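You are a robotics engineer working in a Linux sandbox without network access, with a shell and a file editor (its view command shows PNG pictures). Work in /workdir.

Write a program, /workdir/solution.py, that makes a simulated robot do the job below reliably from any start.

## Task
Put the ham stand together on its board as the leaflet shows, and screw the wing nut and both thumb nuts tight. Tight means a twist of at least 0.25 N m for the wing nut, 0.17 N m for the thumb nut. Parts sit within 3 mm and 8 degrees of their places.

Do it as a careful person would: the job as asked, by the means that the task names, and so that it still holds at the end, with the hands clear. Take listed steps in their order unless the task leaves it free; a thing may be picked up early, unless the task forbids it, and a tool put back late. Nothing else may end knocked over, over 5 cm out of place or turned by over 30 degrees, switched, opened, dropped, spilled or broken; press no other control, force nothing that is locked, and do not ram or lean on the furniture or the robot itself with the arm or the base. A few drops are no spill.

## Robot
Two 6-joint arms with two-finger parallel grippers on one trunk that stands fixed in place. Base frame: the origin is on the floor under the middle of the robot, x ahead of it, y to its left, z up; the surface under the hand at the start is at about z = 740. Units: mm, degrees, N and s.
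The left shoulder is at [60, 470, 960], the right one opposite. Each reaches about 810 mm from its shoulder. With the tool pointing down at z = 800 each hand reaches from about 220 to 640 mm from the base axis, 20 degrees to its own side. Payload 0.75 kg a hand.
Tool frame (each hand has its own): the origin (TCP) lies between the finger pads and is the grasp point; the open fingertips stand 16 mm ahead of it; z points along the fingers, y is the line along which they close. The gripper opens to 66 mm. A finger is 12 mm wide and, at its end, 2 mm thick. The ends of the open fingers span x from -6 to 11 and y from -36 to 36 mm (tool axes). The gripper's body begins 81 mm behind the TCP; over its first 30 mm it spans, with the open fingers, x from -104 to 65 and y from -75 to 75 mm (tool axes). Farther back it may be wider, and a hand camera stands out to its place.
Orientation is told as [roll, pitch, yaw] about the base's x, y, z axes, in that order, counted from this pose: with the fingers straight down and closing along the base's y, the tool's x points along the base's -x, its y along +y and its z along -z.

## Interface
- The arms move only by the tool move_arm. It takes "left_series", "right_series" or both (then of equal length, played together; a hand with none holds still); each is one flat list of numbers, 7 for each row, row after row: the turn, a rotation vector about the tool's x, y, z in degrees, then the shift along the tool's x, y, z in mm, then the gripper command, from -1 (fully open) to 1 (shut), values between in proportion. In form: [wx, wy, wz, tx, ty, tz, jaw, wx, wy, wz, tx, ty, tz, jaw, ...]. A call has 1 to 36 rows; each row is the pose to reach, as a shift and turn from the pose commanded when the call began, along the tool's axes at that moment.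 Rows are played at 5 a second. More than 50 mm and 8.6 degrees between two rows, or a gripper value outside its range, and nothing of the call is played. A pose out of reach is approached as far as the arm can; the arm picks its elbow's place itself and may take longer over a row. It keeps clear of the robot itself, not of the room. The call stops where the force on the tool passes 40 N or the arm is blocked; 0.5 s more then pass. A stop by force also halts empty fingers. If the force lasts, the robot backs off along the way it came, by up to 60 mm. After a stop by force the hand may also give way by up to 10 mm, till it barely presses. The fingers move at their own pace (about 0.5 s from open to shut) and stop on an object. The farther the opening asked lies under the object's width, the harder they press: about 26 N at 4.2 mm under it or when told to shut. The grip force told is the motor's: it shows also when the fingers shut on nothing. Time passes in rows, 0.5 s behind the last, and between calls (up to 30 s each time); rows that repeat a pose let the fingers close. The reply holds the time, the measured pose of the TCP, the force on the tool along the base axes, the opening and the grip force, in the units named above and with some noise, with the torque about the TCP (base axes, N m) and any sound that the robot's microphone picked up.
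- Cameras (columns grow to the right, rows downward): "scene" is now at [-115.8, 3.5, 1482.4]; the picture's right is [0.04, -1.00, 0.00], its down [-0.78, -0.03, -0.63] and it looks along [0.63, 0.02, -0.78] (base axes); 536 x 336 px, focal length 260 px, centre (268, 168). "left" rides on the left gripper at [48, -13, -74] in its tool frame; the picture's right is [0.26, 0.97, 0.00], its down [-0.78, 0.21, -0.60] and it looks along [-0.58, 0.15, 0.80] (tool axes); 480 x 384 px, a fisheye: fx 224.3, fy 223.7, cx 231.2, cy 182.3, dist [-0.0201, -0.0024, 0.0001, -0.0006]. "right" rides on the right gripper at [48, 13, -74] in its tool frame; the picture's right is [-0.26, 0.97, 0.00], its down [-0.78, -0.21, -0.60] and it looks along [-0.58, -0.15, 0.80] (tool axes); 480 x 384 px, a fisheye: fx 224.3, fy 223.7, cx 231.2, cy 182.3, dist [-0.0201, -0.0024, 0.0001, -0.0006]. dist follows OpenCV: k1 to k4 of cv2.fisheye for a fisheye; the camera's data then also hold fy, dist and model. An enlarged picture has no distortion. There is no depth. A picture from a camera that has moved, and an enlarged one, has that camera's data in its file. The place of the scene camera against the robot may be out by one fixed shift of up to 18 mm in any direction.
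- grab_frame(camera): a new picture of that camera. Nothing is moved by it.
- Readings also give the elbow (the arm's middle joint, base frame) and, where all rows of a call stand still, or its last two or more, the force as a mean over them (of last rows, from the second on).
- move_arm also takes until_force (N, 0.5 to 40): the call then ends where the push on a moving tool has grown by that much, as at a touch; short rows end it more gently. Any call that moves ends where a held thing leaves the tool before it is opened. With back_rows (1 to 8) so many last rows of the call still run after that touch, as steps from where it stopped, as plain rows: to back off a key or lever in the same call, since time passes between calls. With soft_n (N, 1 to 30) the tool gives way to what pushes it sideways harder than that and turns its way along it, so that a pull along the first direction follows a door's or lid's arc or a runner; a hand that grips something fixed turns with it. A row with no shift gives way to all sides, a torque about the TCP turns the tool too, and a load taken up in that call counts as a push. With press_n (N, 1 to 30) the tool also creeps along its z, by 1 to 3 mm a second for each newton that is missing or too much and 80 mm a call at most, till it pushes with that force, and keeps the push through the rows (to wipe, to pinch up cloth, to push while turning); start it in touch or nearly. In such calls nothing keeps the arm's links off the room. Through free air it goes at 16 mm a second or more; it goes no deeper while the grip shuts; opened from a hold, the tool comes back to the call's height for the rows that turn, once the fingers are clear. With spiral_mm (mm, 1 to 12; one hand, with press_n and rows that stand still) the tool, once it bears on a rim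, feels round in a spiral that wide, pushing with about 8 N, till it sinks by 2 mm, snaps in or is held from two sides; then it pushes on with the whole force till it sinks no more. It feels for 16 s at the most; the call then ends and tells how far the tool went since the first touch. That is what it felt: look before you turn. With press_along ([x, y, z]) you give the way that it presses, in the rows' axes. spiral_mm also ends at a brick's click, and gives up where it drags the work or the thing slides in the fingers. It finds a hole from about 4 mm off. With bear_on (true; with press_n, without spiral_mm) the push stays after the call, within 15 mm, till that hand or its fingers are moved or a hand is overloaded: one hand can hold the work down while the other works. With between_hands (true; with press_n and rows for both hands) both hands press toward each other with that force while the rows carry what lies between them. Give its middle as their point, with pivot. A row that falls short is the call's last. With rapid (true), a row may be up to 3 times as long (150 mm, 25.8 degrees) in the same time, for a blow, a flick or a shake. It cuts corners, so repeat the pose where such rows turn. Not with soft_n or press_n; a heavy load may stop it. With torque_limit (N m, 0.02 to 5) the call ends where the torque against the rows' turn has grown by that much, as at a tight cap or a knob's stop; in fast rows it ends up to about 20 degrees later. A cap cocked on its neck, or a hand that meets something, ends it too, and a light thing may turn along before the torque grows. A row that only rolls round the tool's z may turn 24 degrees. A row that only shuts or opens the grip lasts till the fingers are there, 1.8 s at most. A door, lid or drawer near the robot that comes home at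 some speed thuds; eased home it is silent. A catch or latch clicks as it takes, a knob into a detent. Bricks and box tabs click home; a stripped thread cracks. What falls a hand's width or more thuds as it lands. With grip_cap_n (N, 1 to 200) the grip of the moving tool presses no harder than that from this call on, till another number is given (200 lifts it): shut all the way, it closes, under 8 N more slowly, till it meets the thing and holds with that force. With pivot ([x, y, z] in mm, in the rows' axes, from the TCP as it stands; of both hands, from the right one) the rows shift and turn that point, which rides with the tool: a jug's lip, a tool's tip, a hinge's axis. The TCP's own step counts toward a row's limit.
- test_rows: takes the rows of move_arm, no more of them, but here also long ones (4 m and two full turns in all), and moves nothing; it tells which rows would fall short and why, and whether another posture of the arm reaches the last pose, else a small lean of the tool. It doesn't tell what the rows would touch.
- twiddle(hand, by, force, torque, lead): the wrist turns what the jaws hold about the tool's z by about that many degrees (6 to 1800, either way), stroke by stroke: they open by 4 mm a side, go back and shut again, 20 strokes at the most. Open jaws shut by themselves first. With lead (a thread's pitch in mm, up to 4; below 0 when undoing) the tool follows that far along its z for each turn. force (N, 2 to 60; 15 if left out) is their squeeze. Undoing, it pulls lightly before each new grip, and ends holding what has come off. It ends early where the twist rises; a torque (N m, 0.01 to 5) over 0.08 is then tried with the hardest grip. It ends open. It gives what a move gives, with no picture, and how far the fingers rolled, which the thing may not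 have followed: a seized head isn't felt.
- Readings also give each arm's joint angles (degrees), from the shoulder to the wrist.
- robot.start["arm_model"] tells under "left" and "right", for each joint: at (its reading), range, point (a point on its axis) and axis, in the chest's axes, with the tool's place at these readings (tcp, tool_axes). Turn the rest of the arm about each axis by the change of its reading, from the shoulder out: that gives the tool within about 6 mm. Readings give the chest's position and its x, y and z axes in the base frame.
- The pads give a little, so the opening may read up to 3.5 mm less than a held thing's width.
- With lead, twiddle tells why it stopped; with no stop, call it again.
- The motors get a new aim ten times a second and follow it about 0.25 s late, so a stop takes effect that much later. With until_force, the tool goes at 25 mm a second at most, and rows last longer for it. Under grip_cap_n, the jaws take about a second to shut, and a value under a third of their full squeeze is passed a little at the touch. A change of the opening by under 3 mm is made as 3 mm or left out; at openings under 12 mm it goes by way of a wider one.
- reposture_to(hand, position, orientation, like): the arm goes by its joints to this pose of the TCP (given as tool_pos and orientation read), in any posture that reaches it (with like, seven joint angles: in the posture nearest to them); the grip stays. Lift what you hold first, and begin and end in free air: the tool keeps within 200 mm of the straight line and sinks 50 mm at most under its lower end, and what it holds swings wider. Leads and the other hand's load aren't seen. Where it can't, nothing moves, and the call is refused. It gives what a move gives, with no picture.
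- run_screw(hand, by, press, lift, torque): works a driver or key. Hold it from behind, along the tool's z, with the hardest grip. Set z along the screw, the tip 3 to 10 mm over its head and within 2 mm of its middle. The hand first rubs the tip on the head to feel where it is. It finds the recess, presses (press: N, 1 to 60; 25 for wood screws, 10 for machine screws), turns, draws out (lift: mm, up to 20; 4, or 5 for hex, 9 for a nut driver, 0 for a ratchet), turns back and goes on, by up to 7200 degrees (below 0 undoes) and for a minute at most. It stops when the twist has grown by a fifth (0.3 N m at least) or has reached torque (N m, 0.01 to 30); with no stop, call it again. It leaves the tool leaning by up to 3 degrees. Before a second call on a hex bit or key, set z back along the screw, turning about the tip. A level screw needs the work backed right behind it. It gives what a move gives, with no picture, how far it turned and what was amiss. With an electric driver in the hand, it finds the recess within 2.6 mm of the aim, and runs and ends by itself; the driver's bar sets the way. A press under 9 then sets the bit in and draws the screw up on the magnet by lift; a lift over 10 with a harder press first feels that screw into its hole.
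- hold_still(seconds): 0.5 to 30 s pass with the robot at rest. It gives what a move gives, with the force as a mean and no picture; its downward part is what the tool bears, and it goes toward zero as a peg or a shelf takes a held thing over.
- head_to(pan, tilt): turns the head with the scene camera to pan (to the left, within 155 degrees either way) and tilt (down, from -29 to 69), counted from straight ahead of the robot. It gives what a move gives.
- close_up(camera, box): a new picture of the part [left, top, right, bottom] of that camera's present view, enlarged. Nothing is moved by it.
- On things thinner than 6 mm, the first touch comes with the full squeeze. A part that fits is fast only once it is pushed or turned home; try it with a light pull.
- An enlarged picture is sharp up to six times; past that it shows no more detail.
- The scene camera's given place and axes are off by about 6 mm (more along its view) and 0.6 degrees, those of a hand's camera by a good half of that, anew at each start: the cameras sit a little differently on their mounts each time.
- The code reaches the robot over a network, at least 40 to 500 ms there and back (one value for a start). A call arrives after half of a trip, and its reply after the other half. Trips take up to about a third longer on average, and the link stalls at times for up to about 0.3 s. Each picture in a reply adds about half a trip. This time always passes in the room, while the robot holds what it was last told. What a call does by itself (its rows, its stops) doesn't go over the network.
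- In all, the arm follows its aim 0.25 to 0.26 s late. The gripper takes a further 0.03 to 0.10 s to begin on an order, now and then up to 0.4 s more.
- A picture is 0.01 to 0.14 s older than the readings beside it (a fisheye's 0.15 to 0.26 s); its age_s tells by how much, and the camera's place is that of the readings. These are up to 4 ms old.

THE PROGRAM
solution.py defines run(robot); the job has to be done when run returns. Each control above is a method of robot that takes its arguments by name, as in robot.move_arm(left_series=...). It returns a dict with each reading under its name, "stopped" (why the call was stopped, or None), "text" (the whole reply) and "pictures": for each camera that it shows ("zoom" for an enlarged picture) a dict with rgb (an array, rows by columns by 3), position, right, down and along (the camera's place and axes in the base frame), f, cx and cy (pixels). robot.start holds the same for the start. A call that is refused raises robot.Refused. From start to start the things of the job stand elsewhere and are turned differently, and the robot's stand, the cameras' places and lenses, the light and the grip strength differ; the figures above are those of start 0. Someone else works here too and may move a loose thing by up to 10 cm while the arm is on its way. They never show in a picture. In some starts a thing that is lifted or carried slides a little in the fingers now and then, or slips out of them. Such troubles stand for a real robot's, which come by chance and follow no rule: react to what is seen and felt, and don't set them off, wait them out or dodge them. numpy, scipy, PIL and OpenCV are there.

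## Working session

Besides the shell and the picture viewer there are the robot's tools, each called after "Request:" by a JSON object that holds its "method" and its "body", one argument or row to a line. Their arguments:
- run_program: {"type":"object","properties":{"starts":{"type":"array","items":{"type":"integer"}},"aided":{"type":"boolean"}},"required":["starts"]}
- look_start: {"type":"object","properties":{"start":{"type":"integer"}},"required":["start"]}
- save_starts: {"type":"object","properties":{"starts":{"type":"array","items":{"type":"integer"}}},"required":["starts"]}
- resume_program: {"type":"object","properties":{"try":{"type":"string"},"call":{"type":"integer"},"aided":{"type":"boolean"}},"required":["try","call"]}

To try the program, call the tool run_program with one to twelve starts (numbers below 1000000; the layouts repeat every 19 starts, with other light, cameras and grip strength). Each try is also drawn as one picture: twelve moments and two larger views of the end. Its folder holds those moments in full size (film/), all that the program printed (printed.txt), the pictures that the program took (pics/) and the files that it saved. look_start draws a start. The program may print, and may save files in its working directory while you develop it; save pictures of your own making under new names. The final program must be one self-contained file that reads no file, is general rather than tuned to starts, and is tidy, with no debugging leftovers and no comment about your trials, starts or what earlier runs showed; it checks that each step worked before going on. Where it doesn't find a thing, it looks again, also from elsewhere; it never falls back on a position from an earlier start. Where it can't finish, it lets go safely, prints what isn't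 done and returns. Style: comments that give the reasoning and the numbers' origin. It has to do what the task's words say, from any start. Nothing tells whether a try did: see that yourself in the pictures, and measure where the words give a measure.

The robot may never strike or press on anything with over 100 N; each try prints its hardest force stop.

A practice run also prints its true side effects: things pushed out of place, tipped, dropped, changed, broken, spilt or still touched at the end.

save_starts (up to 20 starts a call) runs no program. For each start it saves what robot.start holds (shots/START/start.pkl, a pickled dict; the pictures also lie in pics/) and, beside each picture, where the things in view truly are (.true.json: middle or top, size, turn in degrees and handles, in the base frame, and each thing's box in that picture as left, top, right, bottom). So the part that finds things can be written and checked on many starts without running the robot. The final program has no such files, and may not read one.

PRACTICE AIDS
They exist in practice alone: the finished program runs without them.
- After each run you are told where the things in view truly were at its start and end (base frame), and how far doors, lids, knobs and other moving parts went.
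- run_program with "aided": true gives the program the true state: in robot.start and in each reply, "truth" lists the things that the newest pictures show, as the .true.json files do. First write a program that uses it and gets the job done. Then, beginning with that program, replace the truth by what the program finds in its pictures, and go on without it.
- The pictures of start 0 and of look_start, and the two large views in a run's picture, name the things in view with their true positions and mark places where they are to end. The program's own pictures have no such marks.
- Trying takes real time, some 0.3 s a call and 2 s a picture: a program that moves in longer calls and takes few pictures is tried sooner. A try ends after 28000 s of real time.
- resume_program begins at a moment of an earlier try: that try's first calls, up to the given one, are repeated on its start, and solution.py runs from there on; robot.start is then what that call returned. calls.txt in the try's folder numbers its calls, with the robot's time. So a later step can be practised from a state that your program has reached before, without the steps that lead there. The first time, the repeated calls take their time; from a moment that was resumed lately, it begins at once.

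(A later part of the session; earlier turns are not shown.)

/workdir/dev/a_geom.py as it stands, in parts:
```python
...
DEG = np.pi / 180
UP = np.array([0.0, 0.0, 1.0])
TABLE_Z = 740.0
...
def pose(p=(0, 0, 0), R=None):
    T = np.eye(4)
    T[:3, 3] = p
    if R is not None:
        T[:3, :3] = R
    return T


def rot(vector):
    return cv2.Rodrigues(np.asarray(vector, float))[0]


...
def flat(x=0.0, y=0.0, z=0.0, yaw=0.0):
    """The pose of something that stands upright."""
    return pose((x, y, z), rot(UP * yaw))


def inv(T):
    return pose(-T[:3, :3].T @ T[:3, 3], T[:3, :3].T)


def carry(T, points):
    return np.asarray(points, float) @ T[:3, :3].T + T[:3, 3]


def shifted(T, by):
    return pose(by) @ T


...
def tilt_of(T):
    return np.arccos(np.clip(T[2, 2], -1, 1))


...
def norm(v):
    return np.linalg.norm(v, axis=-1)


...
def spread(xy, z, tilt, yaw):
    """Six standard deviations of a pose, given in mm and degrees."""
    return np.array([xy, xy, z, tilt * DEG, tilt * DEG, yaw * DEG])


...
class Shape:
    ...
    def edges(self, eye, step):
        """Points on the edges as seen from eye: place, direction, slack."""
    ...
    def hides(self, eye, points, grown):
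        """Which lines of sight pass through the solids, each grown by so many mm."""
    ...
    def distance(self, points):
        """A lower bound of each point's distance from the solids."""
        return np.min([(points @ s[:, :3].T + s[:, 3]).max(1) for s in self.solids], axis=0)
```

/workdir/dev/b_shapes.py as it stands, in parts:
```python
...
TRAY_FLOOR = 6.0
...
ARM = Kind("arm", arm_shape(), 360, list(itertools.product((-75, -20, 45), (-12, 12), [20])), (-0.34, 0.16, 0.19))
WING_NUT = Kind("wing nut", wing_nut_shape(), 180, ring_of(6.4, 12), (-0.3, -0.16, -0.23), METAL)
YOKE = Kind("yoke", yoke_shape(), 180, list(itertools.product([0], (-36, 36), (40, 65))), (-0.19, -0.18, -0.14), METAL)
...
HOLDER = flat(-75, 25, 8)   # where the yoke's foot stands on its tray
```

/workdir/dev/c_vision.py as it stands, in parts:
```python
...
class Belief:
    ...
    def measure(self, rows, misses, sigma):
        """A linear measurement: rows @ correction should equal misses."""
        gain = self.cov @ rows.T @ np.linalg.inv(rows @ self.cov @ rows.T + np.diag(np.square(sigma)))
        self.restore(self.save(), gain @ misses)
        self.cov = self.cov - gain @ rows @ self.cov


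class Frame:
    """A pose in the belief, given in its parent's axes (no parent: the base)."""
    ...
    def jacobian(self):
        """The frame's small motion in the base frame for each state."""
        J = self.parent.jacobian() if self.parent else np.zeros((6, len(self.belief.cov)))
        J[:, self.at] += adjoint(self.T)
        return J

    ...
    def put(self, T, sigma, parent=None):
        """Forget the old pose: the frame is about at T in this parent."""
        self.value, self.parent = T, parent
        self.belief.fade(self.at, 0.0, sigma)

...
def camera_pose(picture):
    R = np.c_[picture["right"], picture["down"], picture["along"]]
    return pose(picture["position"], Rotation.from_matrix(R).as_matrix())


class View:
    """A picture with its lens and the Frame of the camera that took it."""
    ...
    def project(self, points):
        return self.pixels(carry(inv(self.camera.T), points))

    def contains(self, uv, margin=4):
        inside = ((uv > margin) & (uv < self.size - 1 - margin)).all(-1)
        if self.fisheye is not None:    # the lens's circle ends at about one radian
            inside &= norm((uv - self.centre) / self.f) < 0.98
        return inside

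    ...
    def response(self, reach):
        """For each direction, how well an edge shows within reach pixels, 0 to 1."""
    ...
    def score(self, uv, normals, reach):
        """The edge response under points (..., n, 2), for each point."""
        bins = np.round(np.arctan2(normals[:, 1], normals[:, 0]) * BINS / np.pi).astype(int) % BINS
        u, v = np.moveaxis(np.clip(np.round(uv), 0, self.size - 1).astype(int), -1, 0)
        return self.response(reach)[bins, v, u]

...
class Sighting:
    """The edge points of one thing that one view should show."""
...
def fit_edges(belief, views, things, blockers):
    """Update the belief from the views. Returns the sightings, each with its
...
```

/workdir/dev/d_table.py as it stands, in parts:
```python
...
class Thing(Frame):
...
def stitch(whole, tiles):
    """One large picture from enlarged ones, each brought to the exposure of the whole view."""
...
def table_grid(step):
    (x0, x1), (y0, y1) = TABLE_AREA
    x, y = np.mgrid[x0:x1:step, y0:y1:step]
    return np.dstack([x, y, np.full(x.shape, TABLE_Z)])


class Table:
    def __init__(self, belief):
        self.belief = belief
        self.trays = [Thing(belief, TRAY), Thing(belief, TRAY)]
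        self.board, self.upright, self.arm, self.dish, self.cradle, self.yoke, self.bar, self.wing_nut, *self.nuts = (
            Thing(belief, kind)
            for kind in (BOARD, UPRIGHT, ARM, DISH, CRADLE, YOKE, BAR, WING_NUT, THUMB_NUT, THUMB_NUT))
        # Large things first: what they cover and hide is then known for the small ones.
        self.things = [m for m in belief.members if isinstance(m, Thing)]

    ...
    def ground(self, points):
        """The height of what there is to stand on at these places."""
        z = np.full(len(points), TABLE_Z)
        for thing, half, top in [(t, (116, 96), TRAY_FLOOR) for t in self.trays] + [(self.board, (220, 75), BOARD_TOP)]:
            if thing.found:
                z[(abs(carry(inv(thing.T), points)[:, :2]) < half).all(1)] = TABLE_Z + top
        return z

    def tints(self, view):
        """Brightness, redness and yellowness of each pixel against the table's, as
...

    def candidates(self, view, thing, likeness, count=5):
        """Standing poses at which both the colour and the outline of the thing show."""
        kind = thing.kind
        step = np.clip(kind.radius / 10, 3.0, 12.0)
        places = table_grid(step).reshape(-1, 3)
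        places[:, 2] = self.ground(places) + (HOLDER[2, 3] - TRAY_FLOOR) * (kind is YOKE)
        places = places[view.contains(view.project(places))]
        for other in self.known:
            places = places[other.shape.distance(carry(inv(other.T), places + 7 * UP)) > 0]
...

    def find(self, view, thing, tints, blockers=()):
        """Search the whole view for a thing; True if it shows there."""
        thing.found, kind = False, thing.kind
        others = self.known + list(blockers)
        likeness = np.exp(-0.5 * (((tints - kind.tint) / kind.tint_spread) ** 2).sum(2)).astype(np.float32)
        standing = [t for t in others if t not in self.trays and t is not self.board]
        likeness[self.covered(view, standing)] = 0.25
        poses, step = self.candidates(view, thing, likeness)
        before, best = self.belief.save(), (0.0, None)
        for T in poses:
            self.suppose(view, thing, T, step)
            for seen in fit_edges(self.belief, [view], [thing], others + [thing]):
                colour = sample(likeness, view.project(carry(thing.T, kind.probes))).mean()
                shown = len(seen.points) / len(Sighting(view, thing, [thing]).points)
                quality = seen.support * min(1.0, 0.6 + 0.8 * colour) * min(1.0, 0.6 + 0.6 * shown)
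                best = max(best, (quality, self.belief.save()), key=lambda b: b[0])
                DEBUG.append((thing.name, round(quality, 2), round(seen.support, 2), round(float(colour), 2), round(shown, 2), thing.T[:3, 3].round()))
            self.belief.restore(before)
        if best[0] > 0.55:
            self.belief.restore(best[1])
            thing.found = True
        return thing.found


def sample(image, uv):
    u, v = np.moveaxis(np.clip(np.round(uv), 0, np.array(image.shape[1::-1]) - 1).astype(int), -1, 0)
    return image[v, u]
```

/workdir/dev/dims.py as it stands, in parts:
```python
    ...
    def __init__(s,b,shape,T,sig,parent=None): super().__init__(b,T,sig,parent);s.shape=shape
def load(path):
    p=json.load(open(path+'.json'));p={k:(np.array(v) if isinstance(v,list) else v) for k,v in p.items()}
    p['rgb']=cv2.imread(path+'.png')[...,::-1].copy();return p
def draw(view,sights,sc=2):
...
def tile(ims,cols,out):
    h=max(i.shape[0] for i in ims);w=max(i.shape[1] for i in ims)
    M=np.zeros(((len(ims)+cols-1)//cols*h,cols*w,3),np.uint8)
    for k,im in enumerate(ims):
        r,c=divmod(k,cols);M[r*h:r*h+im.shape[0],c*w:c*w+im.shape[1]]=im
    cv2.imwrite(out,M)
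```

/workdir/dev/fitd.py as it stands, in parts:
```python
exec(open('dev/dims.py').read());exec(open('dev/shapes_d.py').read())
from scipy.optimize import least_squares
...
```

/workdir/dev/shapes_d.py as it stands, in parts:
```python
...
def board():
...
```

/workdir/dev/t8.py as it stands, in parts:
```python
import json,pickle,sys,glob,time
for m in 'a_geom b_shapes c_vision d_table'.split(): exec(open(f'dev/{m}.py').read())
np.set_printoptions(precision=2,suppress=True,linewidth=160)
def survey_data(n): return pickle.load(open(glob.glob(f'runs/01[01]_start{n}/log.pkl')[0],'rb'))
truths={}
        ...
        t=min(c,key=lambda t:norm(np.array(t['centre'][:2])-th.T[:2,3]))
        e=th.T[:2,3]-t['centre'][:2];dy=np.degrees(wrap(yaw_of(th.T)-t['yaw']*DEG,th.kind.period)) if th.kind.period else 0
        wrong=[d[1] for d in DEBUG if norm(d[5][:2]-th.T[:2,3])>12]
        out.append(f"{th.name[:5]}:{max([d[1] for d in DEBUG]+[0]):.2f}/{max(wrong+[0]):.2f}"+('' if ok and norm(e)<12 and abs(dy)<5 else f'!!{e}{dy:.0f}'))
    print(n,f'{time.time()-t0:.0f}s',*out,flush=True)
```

View /tmp/m.png

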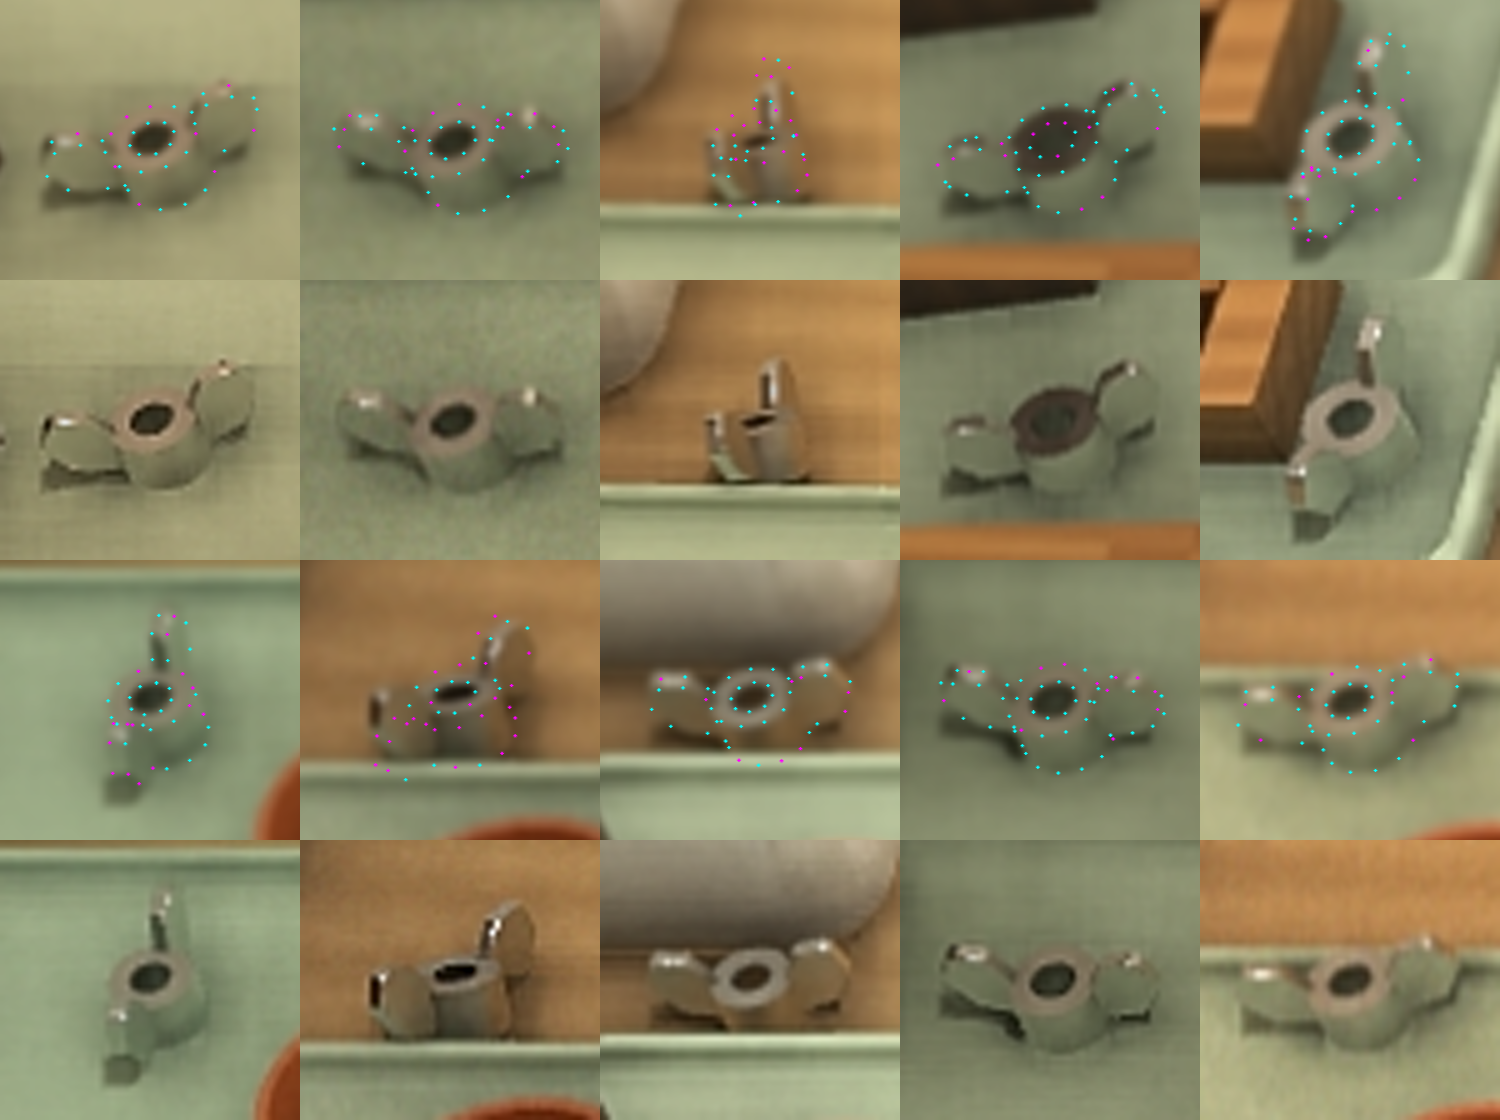

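```bash
cd /workdir; python3 - <<'E'
s=open('dev/d_table.py').read()
a=s.index("    def candidates(");b=s.index("    def find(")
new='''    def beside_rim(self, points, within):
        near = np.zeros(len(points), bool)
        for tray in self.trays:
            if tray.found:
                near |= abs((abs(carry(inv(tray.T), points)[:, :2]) - (117, 97)).max(1)) < within
        return near

    def candidates(self, view, thing, likeness, step, count=6):
        """Poses at which both the colour and the outline of the thing show."""
        kind, eye = thing.kind, view.camera.T[:3, 3]
        places = table_grid(step).reshape(-1, 3)
        places[:, 2] = self.ground(places) + (HOLDER[2, 3] - TRAY_FLOOR) * (kind is YOKE)
        uv = view.project(places + UP * kind.probes[:, 2].mean())
        keep = view.contains(uv)
        if kind.radius < 25:    # a small thing is all edges: plain places can be left out
            keep &= sample(cv2.blur(view.response(0).max(0), (15, 15)), uv) > 0.12
        for other in self.known:
            keep &= other.shape.distance(carry(inv(other.T), places + 7 * UP)) > 0
        places = places[keep]
        stances = [(flat(yaw=yaw), places) for yaw in np.arange(0, kind.period + 1e-6, step / kind.radius)]
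        if kind.radius < 25:    # and it may lean on a tray's rim
            leaning = places[self.beside_rim(places, kind.radius + 3)]
            stances += [(flat(yaw=yaw) @ pose(3 * UP, rot((0, 25 * DEG, 0))), leaning) for yaw in np.arange(24) * 15 * DEG]
        results = []
        for turn, places in stances:
            colour = sample(likeness, view.project(places[:, None] + carry(turn, kind.probes))).mean(1)
            likely = np.flatnonzero(colour > 0.25)
            bands = places[likely, 1] // 250    # within a band the same edges face the camera
            for band in np.unique(bands):
                some = likely[bands == band]
                own_eye = carry(inv(turn), eye - places[some].mean(0))
                points, tangents, _ = kind.shape.edges(own_eye, kind.radius / 8)
                shown = ~kind.shape.hides(own_eye, points, -0.25)
                points, tangents = carry(turn, points[shown]), tangents[shown] @ turn[:3, :3].T
                typical = places[some].mean(0) + points
                along = view.project(typical + tangents) - view.project(typical)
                reach = int(np.clip(0.6 * step * np.median(norm(along)), 1, 10))
                outline = view.score(view.project(places[some, None] + points), along[:, ::-1] * (1, -1), reach)
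                merit = outline.mean(1) * (1 + colour[some])
                results += [(merit[k], shifted(turn, places[some[k]])) for k in np.argsort(-merit)[:12]]
        chosen, ends = [], kind.radius * np.array([(1, 0, 0), (0, 0, 1)])
        for _, T in sorted(results, key=lambda r: -r[0]):
            if len(chosen) < count and all(norm(carry(T, ends) - carry(U, ends)).max() > 2.5 * step for U in chosen):
                chosen.append(T)
        return chosen

    def suppose(self, view, thing, T, step):
        """Let the thing be where the view shows the pose T, give or take a step."""
        askew = thing.kind.radius < 50 and self.beside_rim(T[None, :3, 3], thing.kind.radius + 3)[0]
        turn = step / thing.kind.radius / DEG * bool(thing.kind.period)
        thing.put(T, spread(40, 1.5, 5, turn) if askew else spread(40, 0.4, 0.2, turn))
        across = np.linalg.svd([T[:3, 3] - view.camera.T[:3, 3]])[2][1:]
        twist = thing.jacobian() - view.camera.jacobian()
        self.belief.measure(np.c_[across, np.cross(T[:3, 3], across)] @ twist, np.zeros(2), [0.7 * step] * 2)

'''
s=s[:a]+new+s[b:]
s=s.replace("        poses, step = self.candidates(view, thing, likeness)\n","        step = np.clip(kind.radius / 10, 2.5, 12.0)\n").replace("for T in poses:","for T in self.candidates(view, thing, likeness, step):")
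open('dev/d_table.py','w').write(s)
s=open('dev/t8.py').read()
s=s.replace("e=th.T[:2,3]-t['centre'][:2];","e=th.T[:2,3]-t['centre'][:2];off=e if th is tb.things[0] else off;e=e-off;").replace("norm(e)<12","norm(e)<14").replace("+('' if ok","+(f'(t{tilt_of(th.T)/DEG:.0f})' if tilt_of(th.T)>.03 else '')+('' if ok")
open('dev/t8.py','w').write(s)
E
sed -i 's/(-0.3, -0.16, -0.23), METAL)/(-0.2, -0.18, -0.25), METAL)/' dev/b_shapes.py
export OMP_NUM_THREADS=1 OPENBLAS_NUM_THREADS=1; python3 dev/t8.py 0 1 2 3 4 5 6 7 8 > /tmp/a.txt 2>&1 & python3 dev/t8.py 9 10 11 12 13 14 15 16 17 18 >/tmp/b.txt 2>&1; wait; cat /tmp/a.txt /tmp/b.txt | sed 's/tray:[^ ]* //g'
```

```text
0 15s board:0.91/0.60 uprig:0.93/0.91 arm:0.96/0.73 dish:0.79/0.00 cradl:0.84/0.31 yoke:0.84/0.56 clamp:0.97/0.46 wing :0.74/0.00 thumb:0.98/0.80 thumb:0.80/0.18
1 14s board:0.92/0.59 uprig:0.92/0.47 arm:0.94/0.71 dish:0.70/0.00 cradl:0.79/0.78 yoke:0.71/0.39 clamp:0.85/0.46(t2) wing :0.77/0.36 thumb:0.84/0.00(t4) thumb:0.89/0.63
2 15s board:0.92/0.58 uprig:0.91/0.56 arm:0.95/0.73 dish:0.61/0.24 cradl:0.77/0.33 yoke:0.78/0.52 clamp:0.90/0.39 wing :0.37/0.37!![-582.44 -335.67]6 thumb:0.98/0.91 thumb:0.91/0.43
3 15s board:0.89/0.54 uprig:0.79/0.00 arm:0.95/0.73 dish:0.63/0.00 cradl:0.80/0.74!![15.96 -1.64]-0 yoke:0.82/0.49!![16.44 -1.05]0 clamp:0.89/0.49 wing :0.72/0.00 thumb:0.96/0.82!![16.67 -3.4 ]0 thumb:0.82/0.00
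4 14s board:0.91/0.57 uprig:0.93/0.92 arm:0.96/0.50 dish:0.72/0.00 cradl:0.86/0.35 yoke:0.75/0.46 clamp:0.82/0.49 wing :0.82/0.42 thumb:0.94/0.88 thumb:0.88/0.36
5 14s board:0.91/0.58 uprig:0.91/0.91 arm:0.94/0.71 dish:0.65/0.00 cradl:0.77/0.35 yoke:0.75/0.70 clamp:0.93/0.48 wing :0.77/0.00 thumb:0.97/0.84 thumb:0.84/0.00
6 13s board:0.91/0.52 uprig:0.93/0.75 arm:0.94/0.47 dish:0.73/0.00 cradl:0.82/0.29 yoke:0.68/0.40 clamp:0.95/0.31 wing :0.72/0.66 thumb:0.82/0.74 thumb:0.75/0.37
7 14s board:0.90/0.48 uprig:0.92/0.53 arm:0.94/0.75 dish:0.72/0.10 cradl:0.76/0.70 yoke:0.79/0.61 clamp:0.84/0.45(t2) wing :0.65/0.00 thumb:0.98/0.82 thumb:0.82/0.00
8 15s board:0.89/0.57 uprig:0.90/0.00 arm:0.94/0.53 dish:0.78/0.00 cradl:0.83/0.80 yoke:0.74/0.56 clamp:0.93/0.43 wing :0.89/0.00 thumb:0.84/0.84(t3) thumb:0.84/0.00
9 14s board:0.88/0.53 uprig:0.91/0.47 arm:0.94/0.76 dish:0.67/0.00 cradl:0.80/0.26 yoke:0.75/0.54 clamp:0.85/0.40(t2) wing :0.77/0.00 thumb:0.97/0.86 thumb:0.88/0.00
10 14s board:0.88/0.56 uprig:0.90/0.89 arm:0.92/0.79 dish:0.65/0.00 cradl:0.86/0.86 yoke:0.82/0.77 clamp:0.90/0.38(t4) wing :0.72/0.41 thumb:0.98/0.89 thumb:0.88/0.00
11 15s board:0.90/0.59 uprig:0.91/0.54 arm:0.95/0.73 dish:0.73/0.00 cradl:0.85/0.84 yoke:0.81/0.40 clamp:0.85/0.42 wing :0.81/0.00 thumb:0.91/0.75 thumb:0.75/0.42
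12 14s board:0.91/0.56 uprig:0.84/0.47 arm:0.95/0.42 dish:0.76/0.00 cradl:0.79/0.78 yoke:0.73/0.51 clamp:0.91/0.35(t2) wing :0.56/0.50!![ 6.63 -0.31]-9 thumb:0.88/0.85 thumb:0.85/0.38
13 16s board:0.92/0.57 uprig:0.91/0.40!![15.36  6.63]-0 arm:0.95/0.68!![13.22  6.57]-0 dish:0.73/0.00!![13.01  6.4 ]0 cradl:0.81/0.00 yoke:0.78/0.61 clamp:0.82/0.33 wing :0.67/0.00!![17.46  6.11]1 thumb:0.93/0.85!![12.77  7.13]0 thumb:0.85/0.38!![13.12  7.45]0
14 15s board:0.93/0.55 uprig:0.96/0.71 arm:0.94/0.56 dish:0.65/0.00 cradl:0.79/0.00 yoke:0.76/0.58 clamp:0.88/0.87(t2) wing :0.76/0.00 thumb:0.95/0.95 thumb:0.95/0.41
15 16s board:0.88/0.51 uprig:0.93/0.92 arm:0.94/0.74 dish:0.77/0.00 cradl:0.78/0.38 yoke:0.76/0.46 clamp:0.92/0.42 wing :0.75/0.00 thumb:0.89/0.89 thumb:0.89/0.00
16 15s board:0.88/0.55 uprig:0.92/0.86 arm:0.94/0.73 dish:0.70/0.00 cradl:0.78/0.77 yoke:0.74/0.48 clamp:0.91/0.42 wing :0.81/0.00 thumb:0.95/0.76 thumb:0.75/0.00
17 14s board:0.92/0.56 uprig:0.92/0.87 arm:0.96/0.44 dish:0.64/0.09 cradl:0.85/0.85 yoke:0.83/0.52 clamp:0.94/0.93 wing :0.74/0.49 thumb:1.00/0.89 thumb:0.89/0.49
18 15s board:0.91/0.56 uprig:0.93/0.00 arm:0.94/0.74 dish:0.74/0.00 cradl:0.82/0.78 yoke:0.77/0.62 clamp:0.85/0.50(t2) wing :0.76/0.35!![ 7.   -2.28]6 thumb:0.88/0.82 thumb:0.85/0.36
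```

```bash
cd /workdir; cat > /tmp/t.py <<'E'
import json,pickle,sys,glob,time
for m in 'a_geom b_shapes c_vision d_table'.split(): exec(open(f'dev/{m}.py').read())
exec(open('dev/dims.py').read().split('def load')[1].join(['def load','']))
np.set_printoptions(precision=2,suppress=True,linewidth=160)
def survey_data(n): return pickle.load(open(glob.glob(f'runs/01[01]_start{n}/log.pkl')[0],'rb'))
W={2:(582,337,174,27),12:(482,417,-26,-25)}
ims=[]
for n,(x,y,yaw,tl) in W.items():
    pics,truth,*_=survey_data(n+19);DEBUG=[]
    b=Belief();P=stitch(pics[0],pics[1:]);cam=Frame(b,camera_pose(P),spread(12,12,.6,.6));v=View(P,cam);tb=Table(b)
    t=[t for t in truth if 'board' in t['name']][0];tb.board.put(flat(*t['centre'][:2],740,t['yaw']*DEG),spread(.5,.2,.1,.4));fit_edges(b,[v],[tb.board],[tb.board]);tb.board.found=True
    tn=tb.tints(v)
    for t in tb.trays+[tb.upright,tb.wing_nut]: DEBUG.clear();tb.find(v,t,tn)
    print(DEBUG,[t.T[:3,3] for t in tb.trays],[t['centre'] for t in truth if 'tray' in t['name']])
    w=tb.wing_nut;w.put(flat(x,y,743,yaw*DEG)@pose(R=rot([0,tl*DEG,0]))@pose((0,0,0)),spread(3,2,4,4))
    S=fit_edges(b,[v],[w],[w]+tb.trays);u=v.project(w.middle).astype(int)
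    print(n,w.T,S[0].support,len(S[0].points),sample(tn,v.project(carry(w.T,w.kind.probes))))
    S+=[Sighting(v,t,tb.known) for t in tb.trays]
    im=draw(v,S,3)[u[1]*3-140:u[1]*3+580,u[0]*3-600:u[0]*3+300];ims.append(im)
tile(ims,2,'/tmp/m.png')
E
python3 /tmp/t.py
```

```text
[('wing nut', np.float64(0.73), np.float64(0.73), 0.6, 0.8, array([ 517., -334.,  746.])), ('wing nut', np.float64(0.74), np.float64(0.74), 0.6, 0.8, array([ 516., -334.,  746.])), ('wing nut', np.float64(0.38), np.float64(0.38), 0.62, 0.85, array([ 540., -308.,  750.])), ('wing nut', np.float64(0.47), np.float64(0.47), 0.75, 0.84, array([ 543., -313.,  749.])), ('wing nut', np.float64(0.56), np.float64(0.56), 0.58, 0.82, array([ 473., -416.,  746.])), ('wing nut', np.float64(0.41), np.float64(0.41), 0.89, 0.86, array([ 538., -310.,  746.]))] [array([ 462.87, -378.03,  740.03]), array([ 458.63, -375.21,  745.97])] []
2 [[ -0.86  -0.11  -0.49 580.96]
 [  0.1   -0.99   0.05 335.18]
 [ -0.5   -0.01   0.87 742.01]
 [  0.     0.     0.     1.  ]] 0.4243026191725649 45 [[-0.5  -0.17 -0.12]
 [-0.46 -0.17 -0.22]
 [-0.26 -0.12 -0.17]
 [-1.12  0.01 -0.03]
 [-0.44 -0.02 -0.06]
 [-0.19 -0.24 -0.19]]
[('wing nut', np.float64(0.43), np.float64(0.43), 0.86, 1.04, array([585., -62., 740.])), ('wing nut', np.float64(0.49), np.float64(0.49), 0.87, 1.0, array([583., -70., 740.])), ('wing nut', np.float64(0.57), np.float64(0.57), 0.62, 1.0, array([483., 416., 740.])), ('wing nut', np.float64(0.33), np.float64(0.33), 0.83, 1.0, array([582., -78., 740.])), ('wing nut', np.float64(0.5), np.float64(0.5), 0.75, 0.92, array([583., -80., 740.])), ('wing nut', np.float64(0.46), np.float64(0.46), 0.67, 0.81, array([ 460., -223.,  749.]))] [array([ 373.6 , -285.66,  740.02]), array([ 370.03, -283.11,  745.98])] [[368.0, 460.0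, 746.0]]
12 [[  0.76   0.51  -0.4  481.45]
 [ -0.5    0.86   0.14 410.16]
 [  0.42   0.09   0.9  741.98]
 [  0.     0.     0.     1.  ]] 0.6470430053645355 44 [[-0.12 -0.16 -0.26]
 [-1.68 -0.08 -0.02]
 [-0.71 -0.15 -0.12]
 [-0.78 -0.24 -0.15]
 [-0.58 -0.18 -0.17]
 [-0.4   0.    0.01]]
```

View /tmp/m.png

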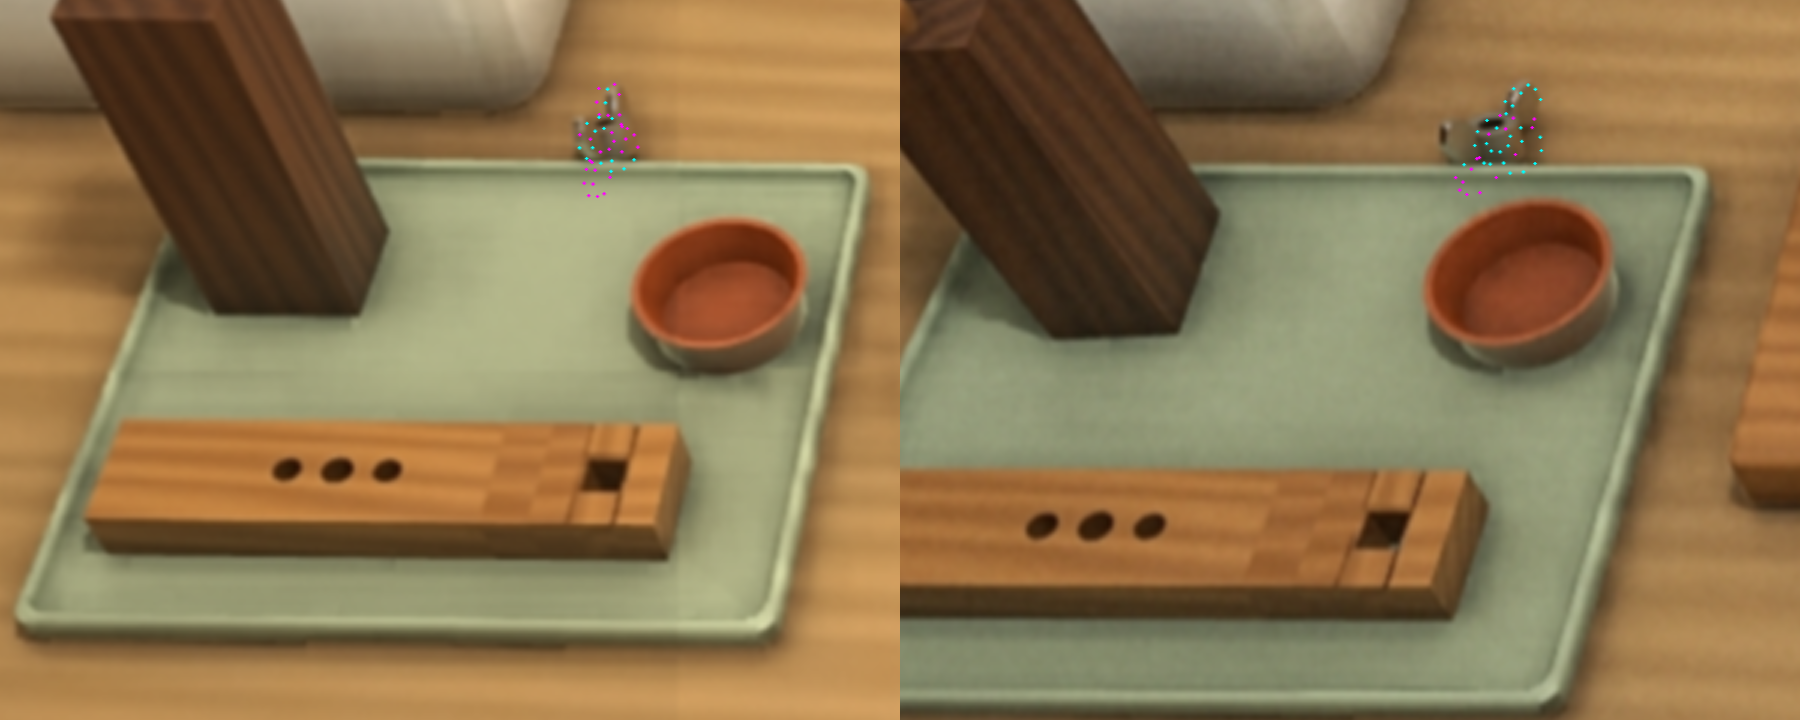

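```bash
cd /workdir; python3 - <<'E'
s=open('dev/d_table.py').read()
s=s.replace("""        keep = view.contains(uv)
""","""        keep = view.contains(uv)
        if kind in (TRAY, BOARD):
            keep &= places[:, 2] == TABLE_Z
""")
s=s.replace("self.board, self.upright,","self.upright,").replace("(BOARD, UPRIGHT,","(UPRIGHT,").replace("        self.trays = [Thing(belief, TRAY), Thing(belief, TRAY)]\n","        self.board, *self.trays = (Thing(belief, kind) for kind in (BOARD, TRAY, TRAY))\n")
open('dev/d_table.py','w').write(s)
s=open('/tmp/t.py').read().replace("174,27","174,-27").replace("-26,-25","-26,25").replace("tb.trays+[tb.upright,tb.wing_nut]","tb.things[1:9]+[tb.wing_nut]")
open('/tmp/t.py','w').write(s)
E
python3 /tmp/t.py
```

```text
[('wing nut', np.float64(0.67), np.float64(0.74), 0.38, 1.0, array([576., 337., 743.])), ('wing nut', np.float64(0.32), np.float64(0.49), 0.28, 0.35, array([ 516., -334.,  746.])), ('wing nut', np.float64(0.31), np.float64(0.35), 0.38, 1.07, array([302., 591., 740.])), ('wing nut', np.float64(0.29), np.float64(0.31), 0.39, 1.0, array([311., 591., 740.])), ('wing nut', np.float64(0.37), np.float64(0.4), 0.4, 0.7, array([500., 247., 749.])), ('wing nut', np.float64(0.23), np.float64(0.25), 0.37, 1.0, array([310., 598., 740.]))] [array([ 463.48, -378.75,  740.05]), array([464.3 , 357.66, 740.08])] []
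2 [[ -0.84  -0.09   0.53 579.31]
 [  0.08  -1.    -0.05 338.35]
 [  0.53  -0.     0.85 741.76]
 [  0.     0.     0.     1.  ]] 0.7229747342043591 37 [[-0.55 -0.02 -0.08]
 [-0.28 -0.13 -0.24]
 [-0.31 -0.11 -0.2 ]
 [-0.43 -0.08 -0.18]
 [-0.33 -0.   -0.03]
 [-0.18 -0.1  -0.21]]
[('wing nut', np.float64(0.61), np.float64(0.61), 0.73, 0.91, array([477., 415., 743.])), ('wing nut', np.float64(0.43), np.float64(0.43), 0.85, 1.0, array([583., -70., 740.])), ('wing nut', np.float64(0.78), np.float64(0.78), 0.79, 0.9, array([478., 416., 743.])), ('wing nut', np.float64(0.29), np.float64(0.29), 0.85, 1.04, array([583., -79., 740.])), ('wing nut', np.float64(0.5), np.float64(0.5), 0.74, 0.9, array([583., -81., 740.])), ('wing nut', np.float64(0.42), np.float64(0.42), 0.86, 1.04, array([585., -62., 740.]))] [array([ 373.7 , -286.34,  740.05]), array([368.51, 457.72, 740.05])] [[368.0, 460.0, 746.0]]
12 [[  0.8    0.42   0.44 479.85]
 [ -0.41   0.9   -0.11 417.02]
 [ -0.44  -0.09   0.89 742.37]
 [  0.     0.     0.     1.  ]] 0.7410588427280166 40 [[-0.23 -0.18 -0.28]
 [-0.19 -0.15 -0.26]
 [-0.16 -0.13 -0.2 ]
 [-0.31 -0.13 -0.21]
 [-0.17 -0.19 -0.27]
 [-0.12 -0.13 -0.23]]
```

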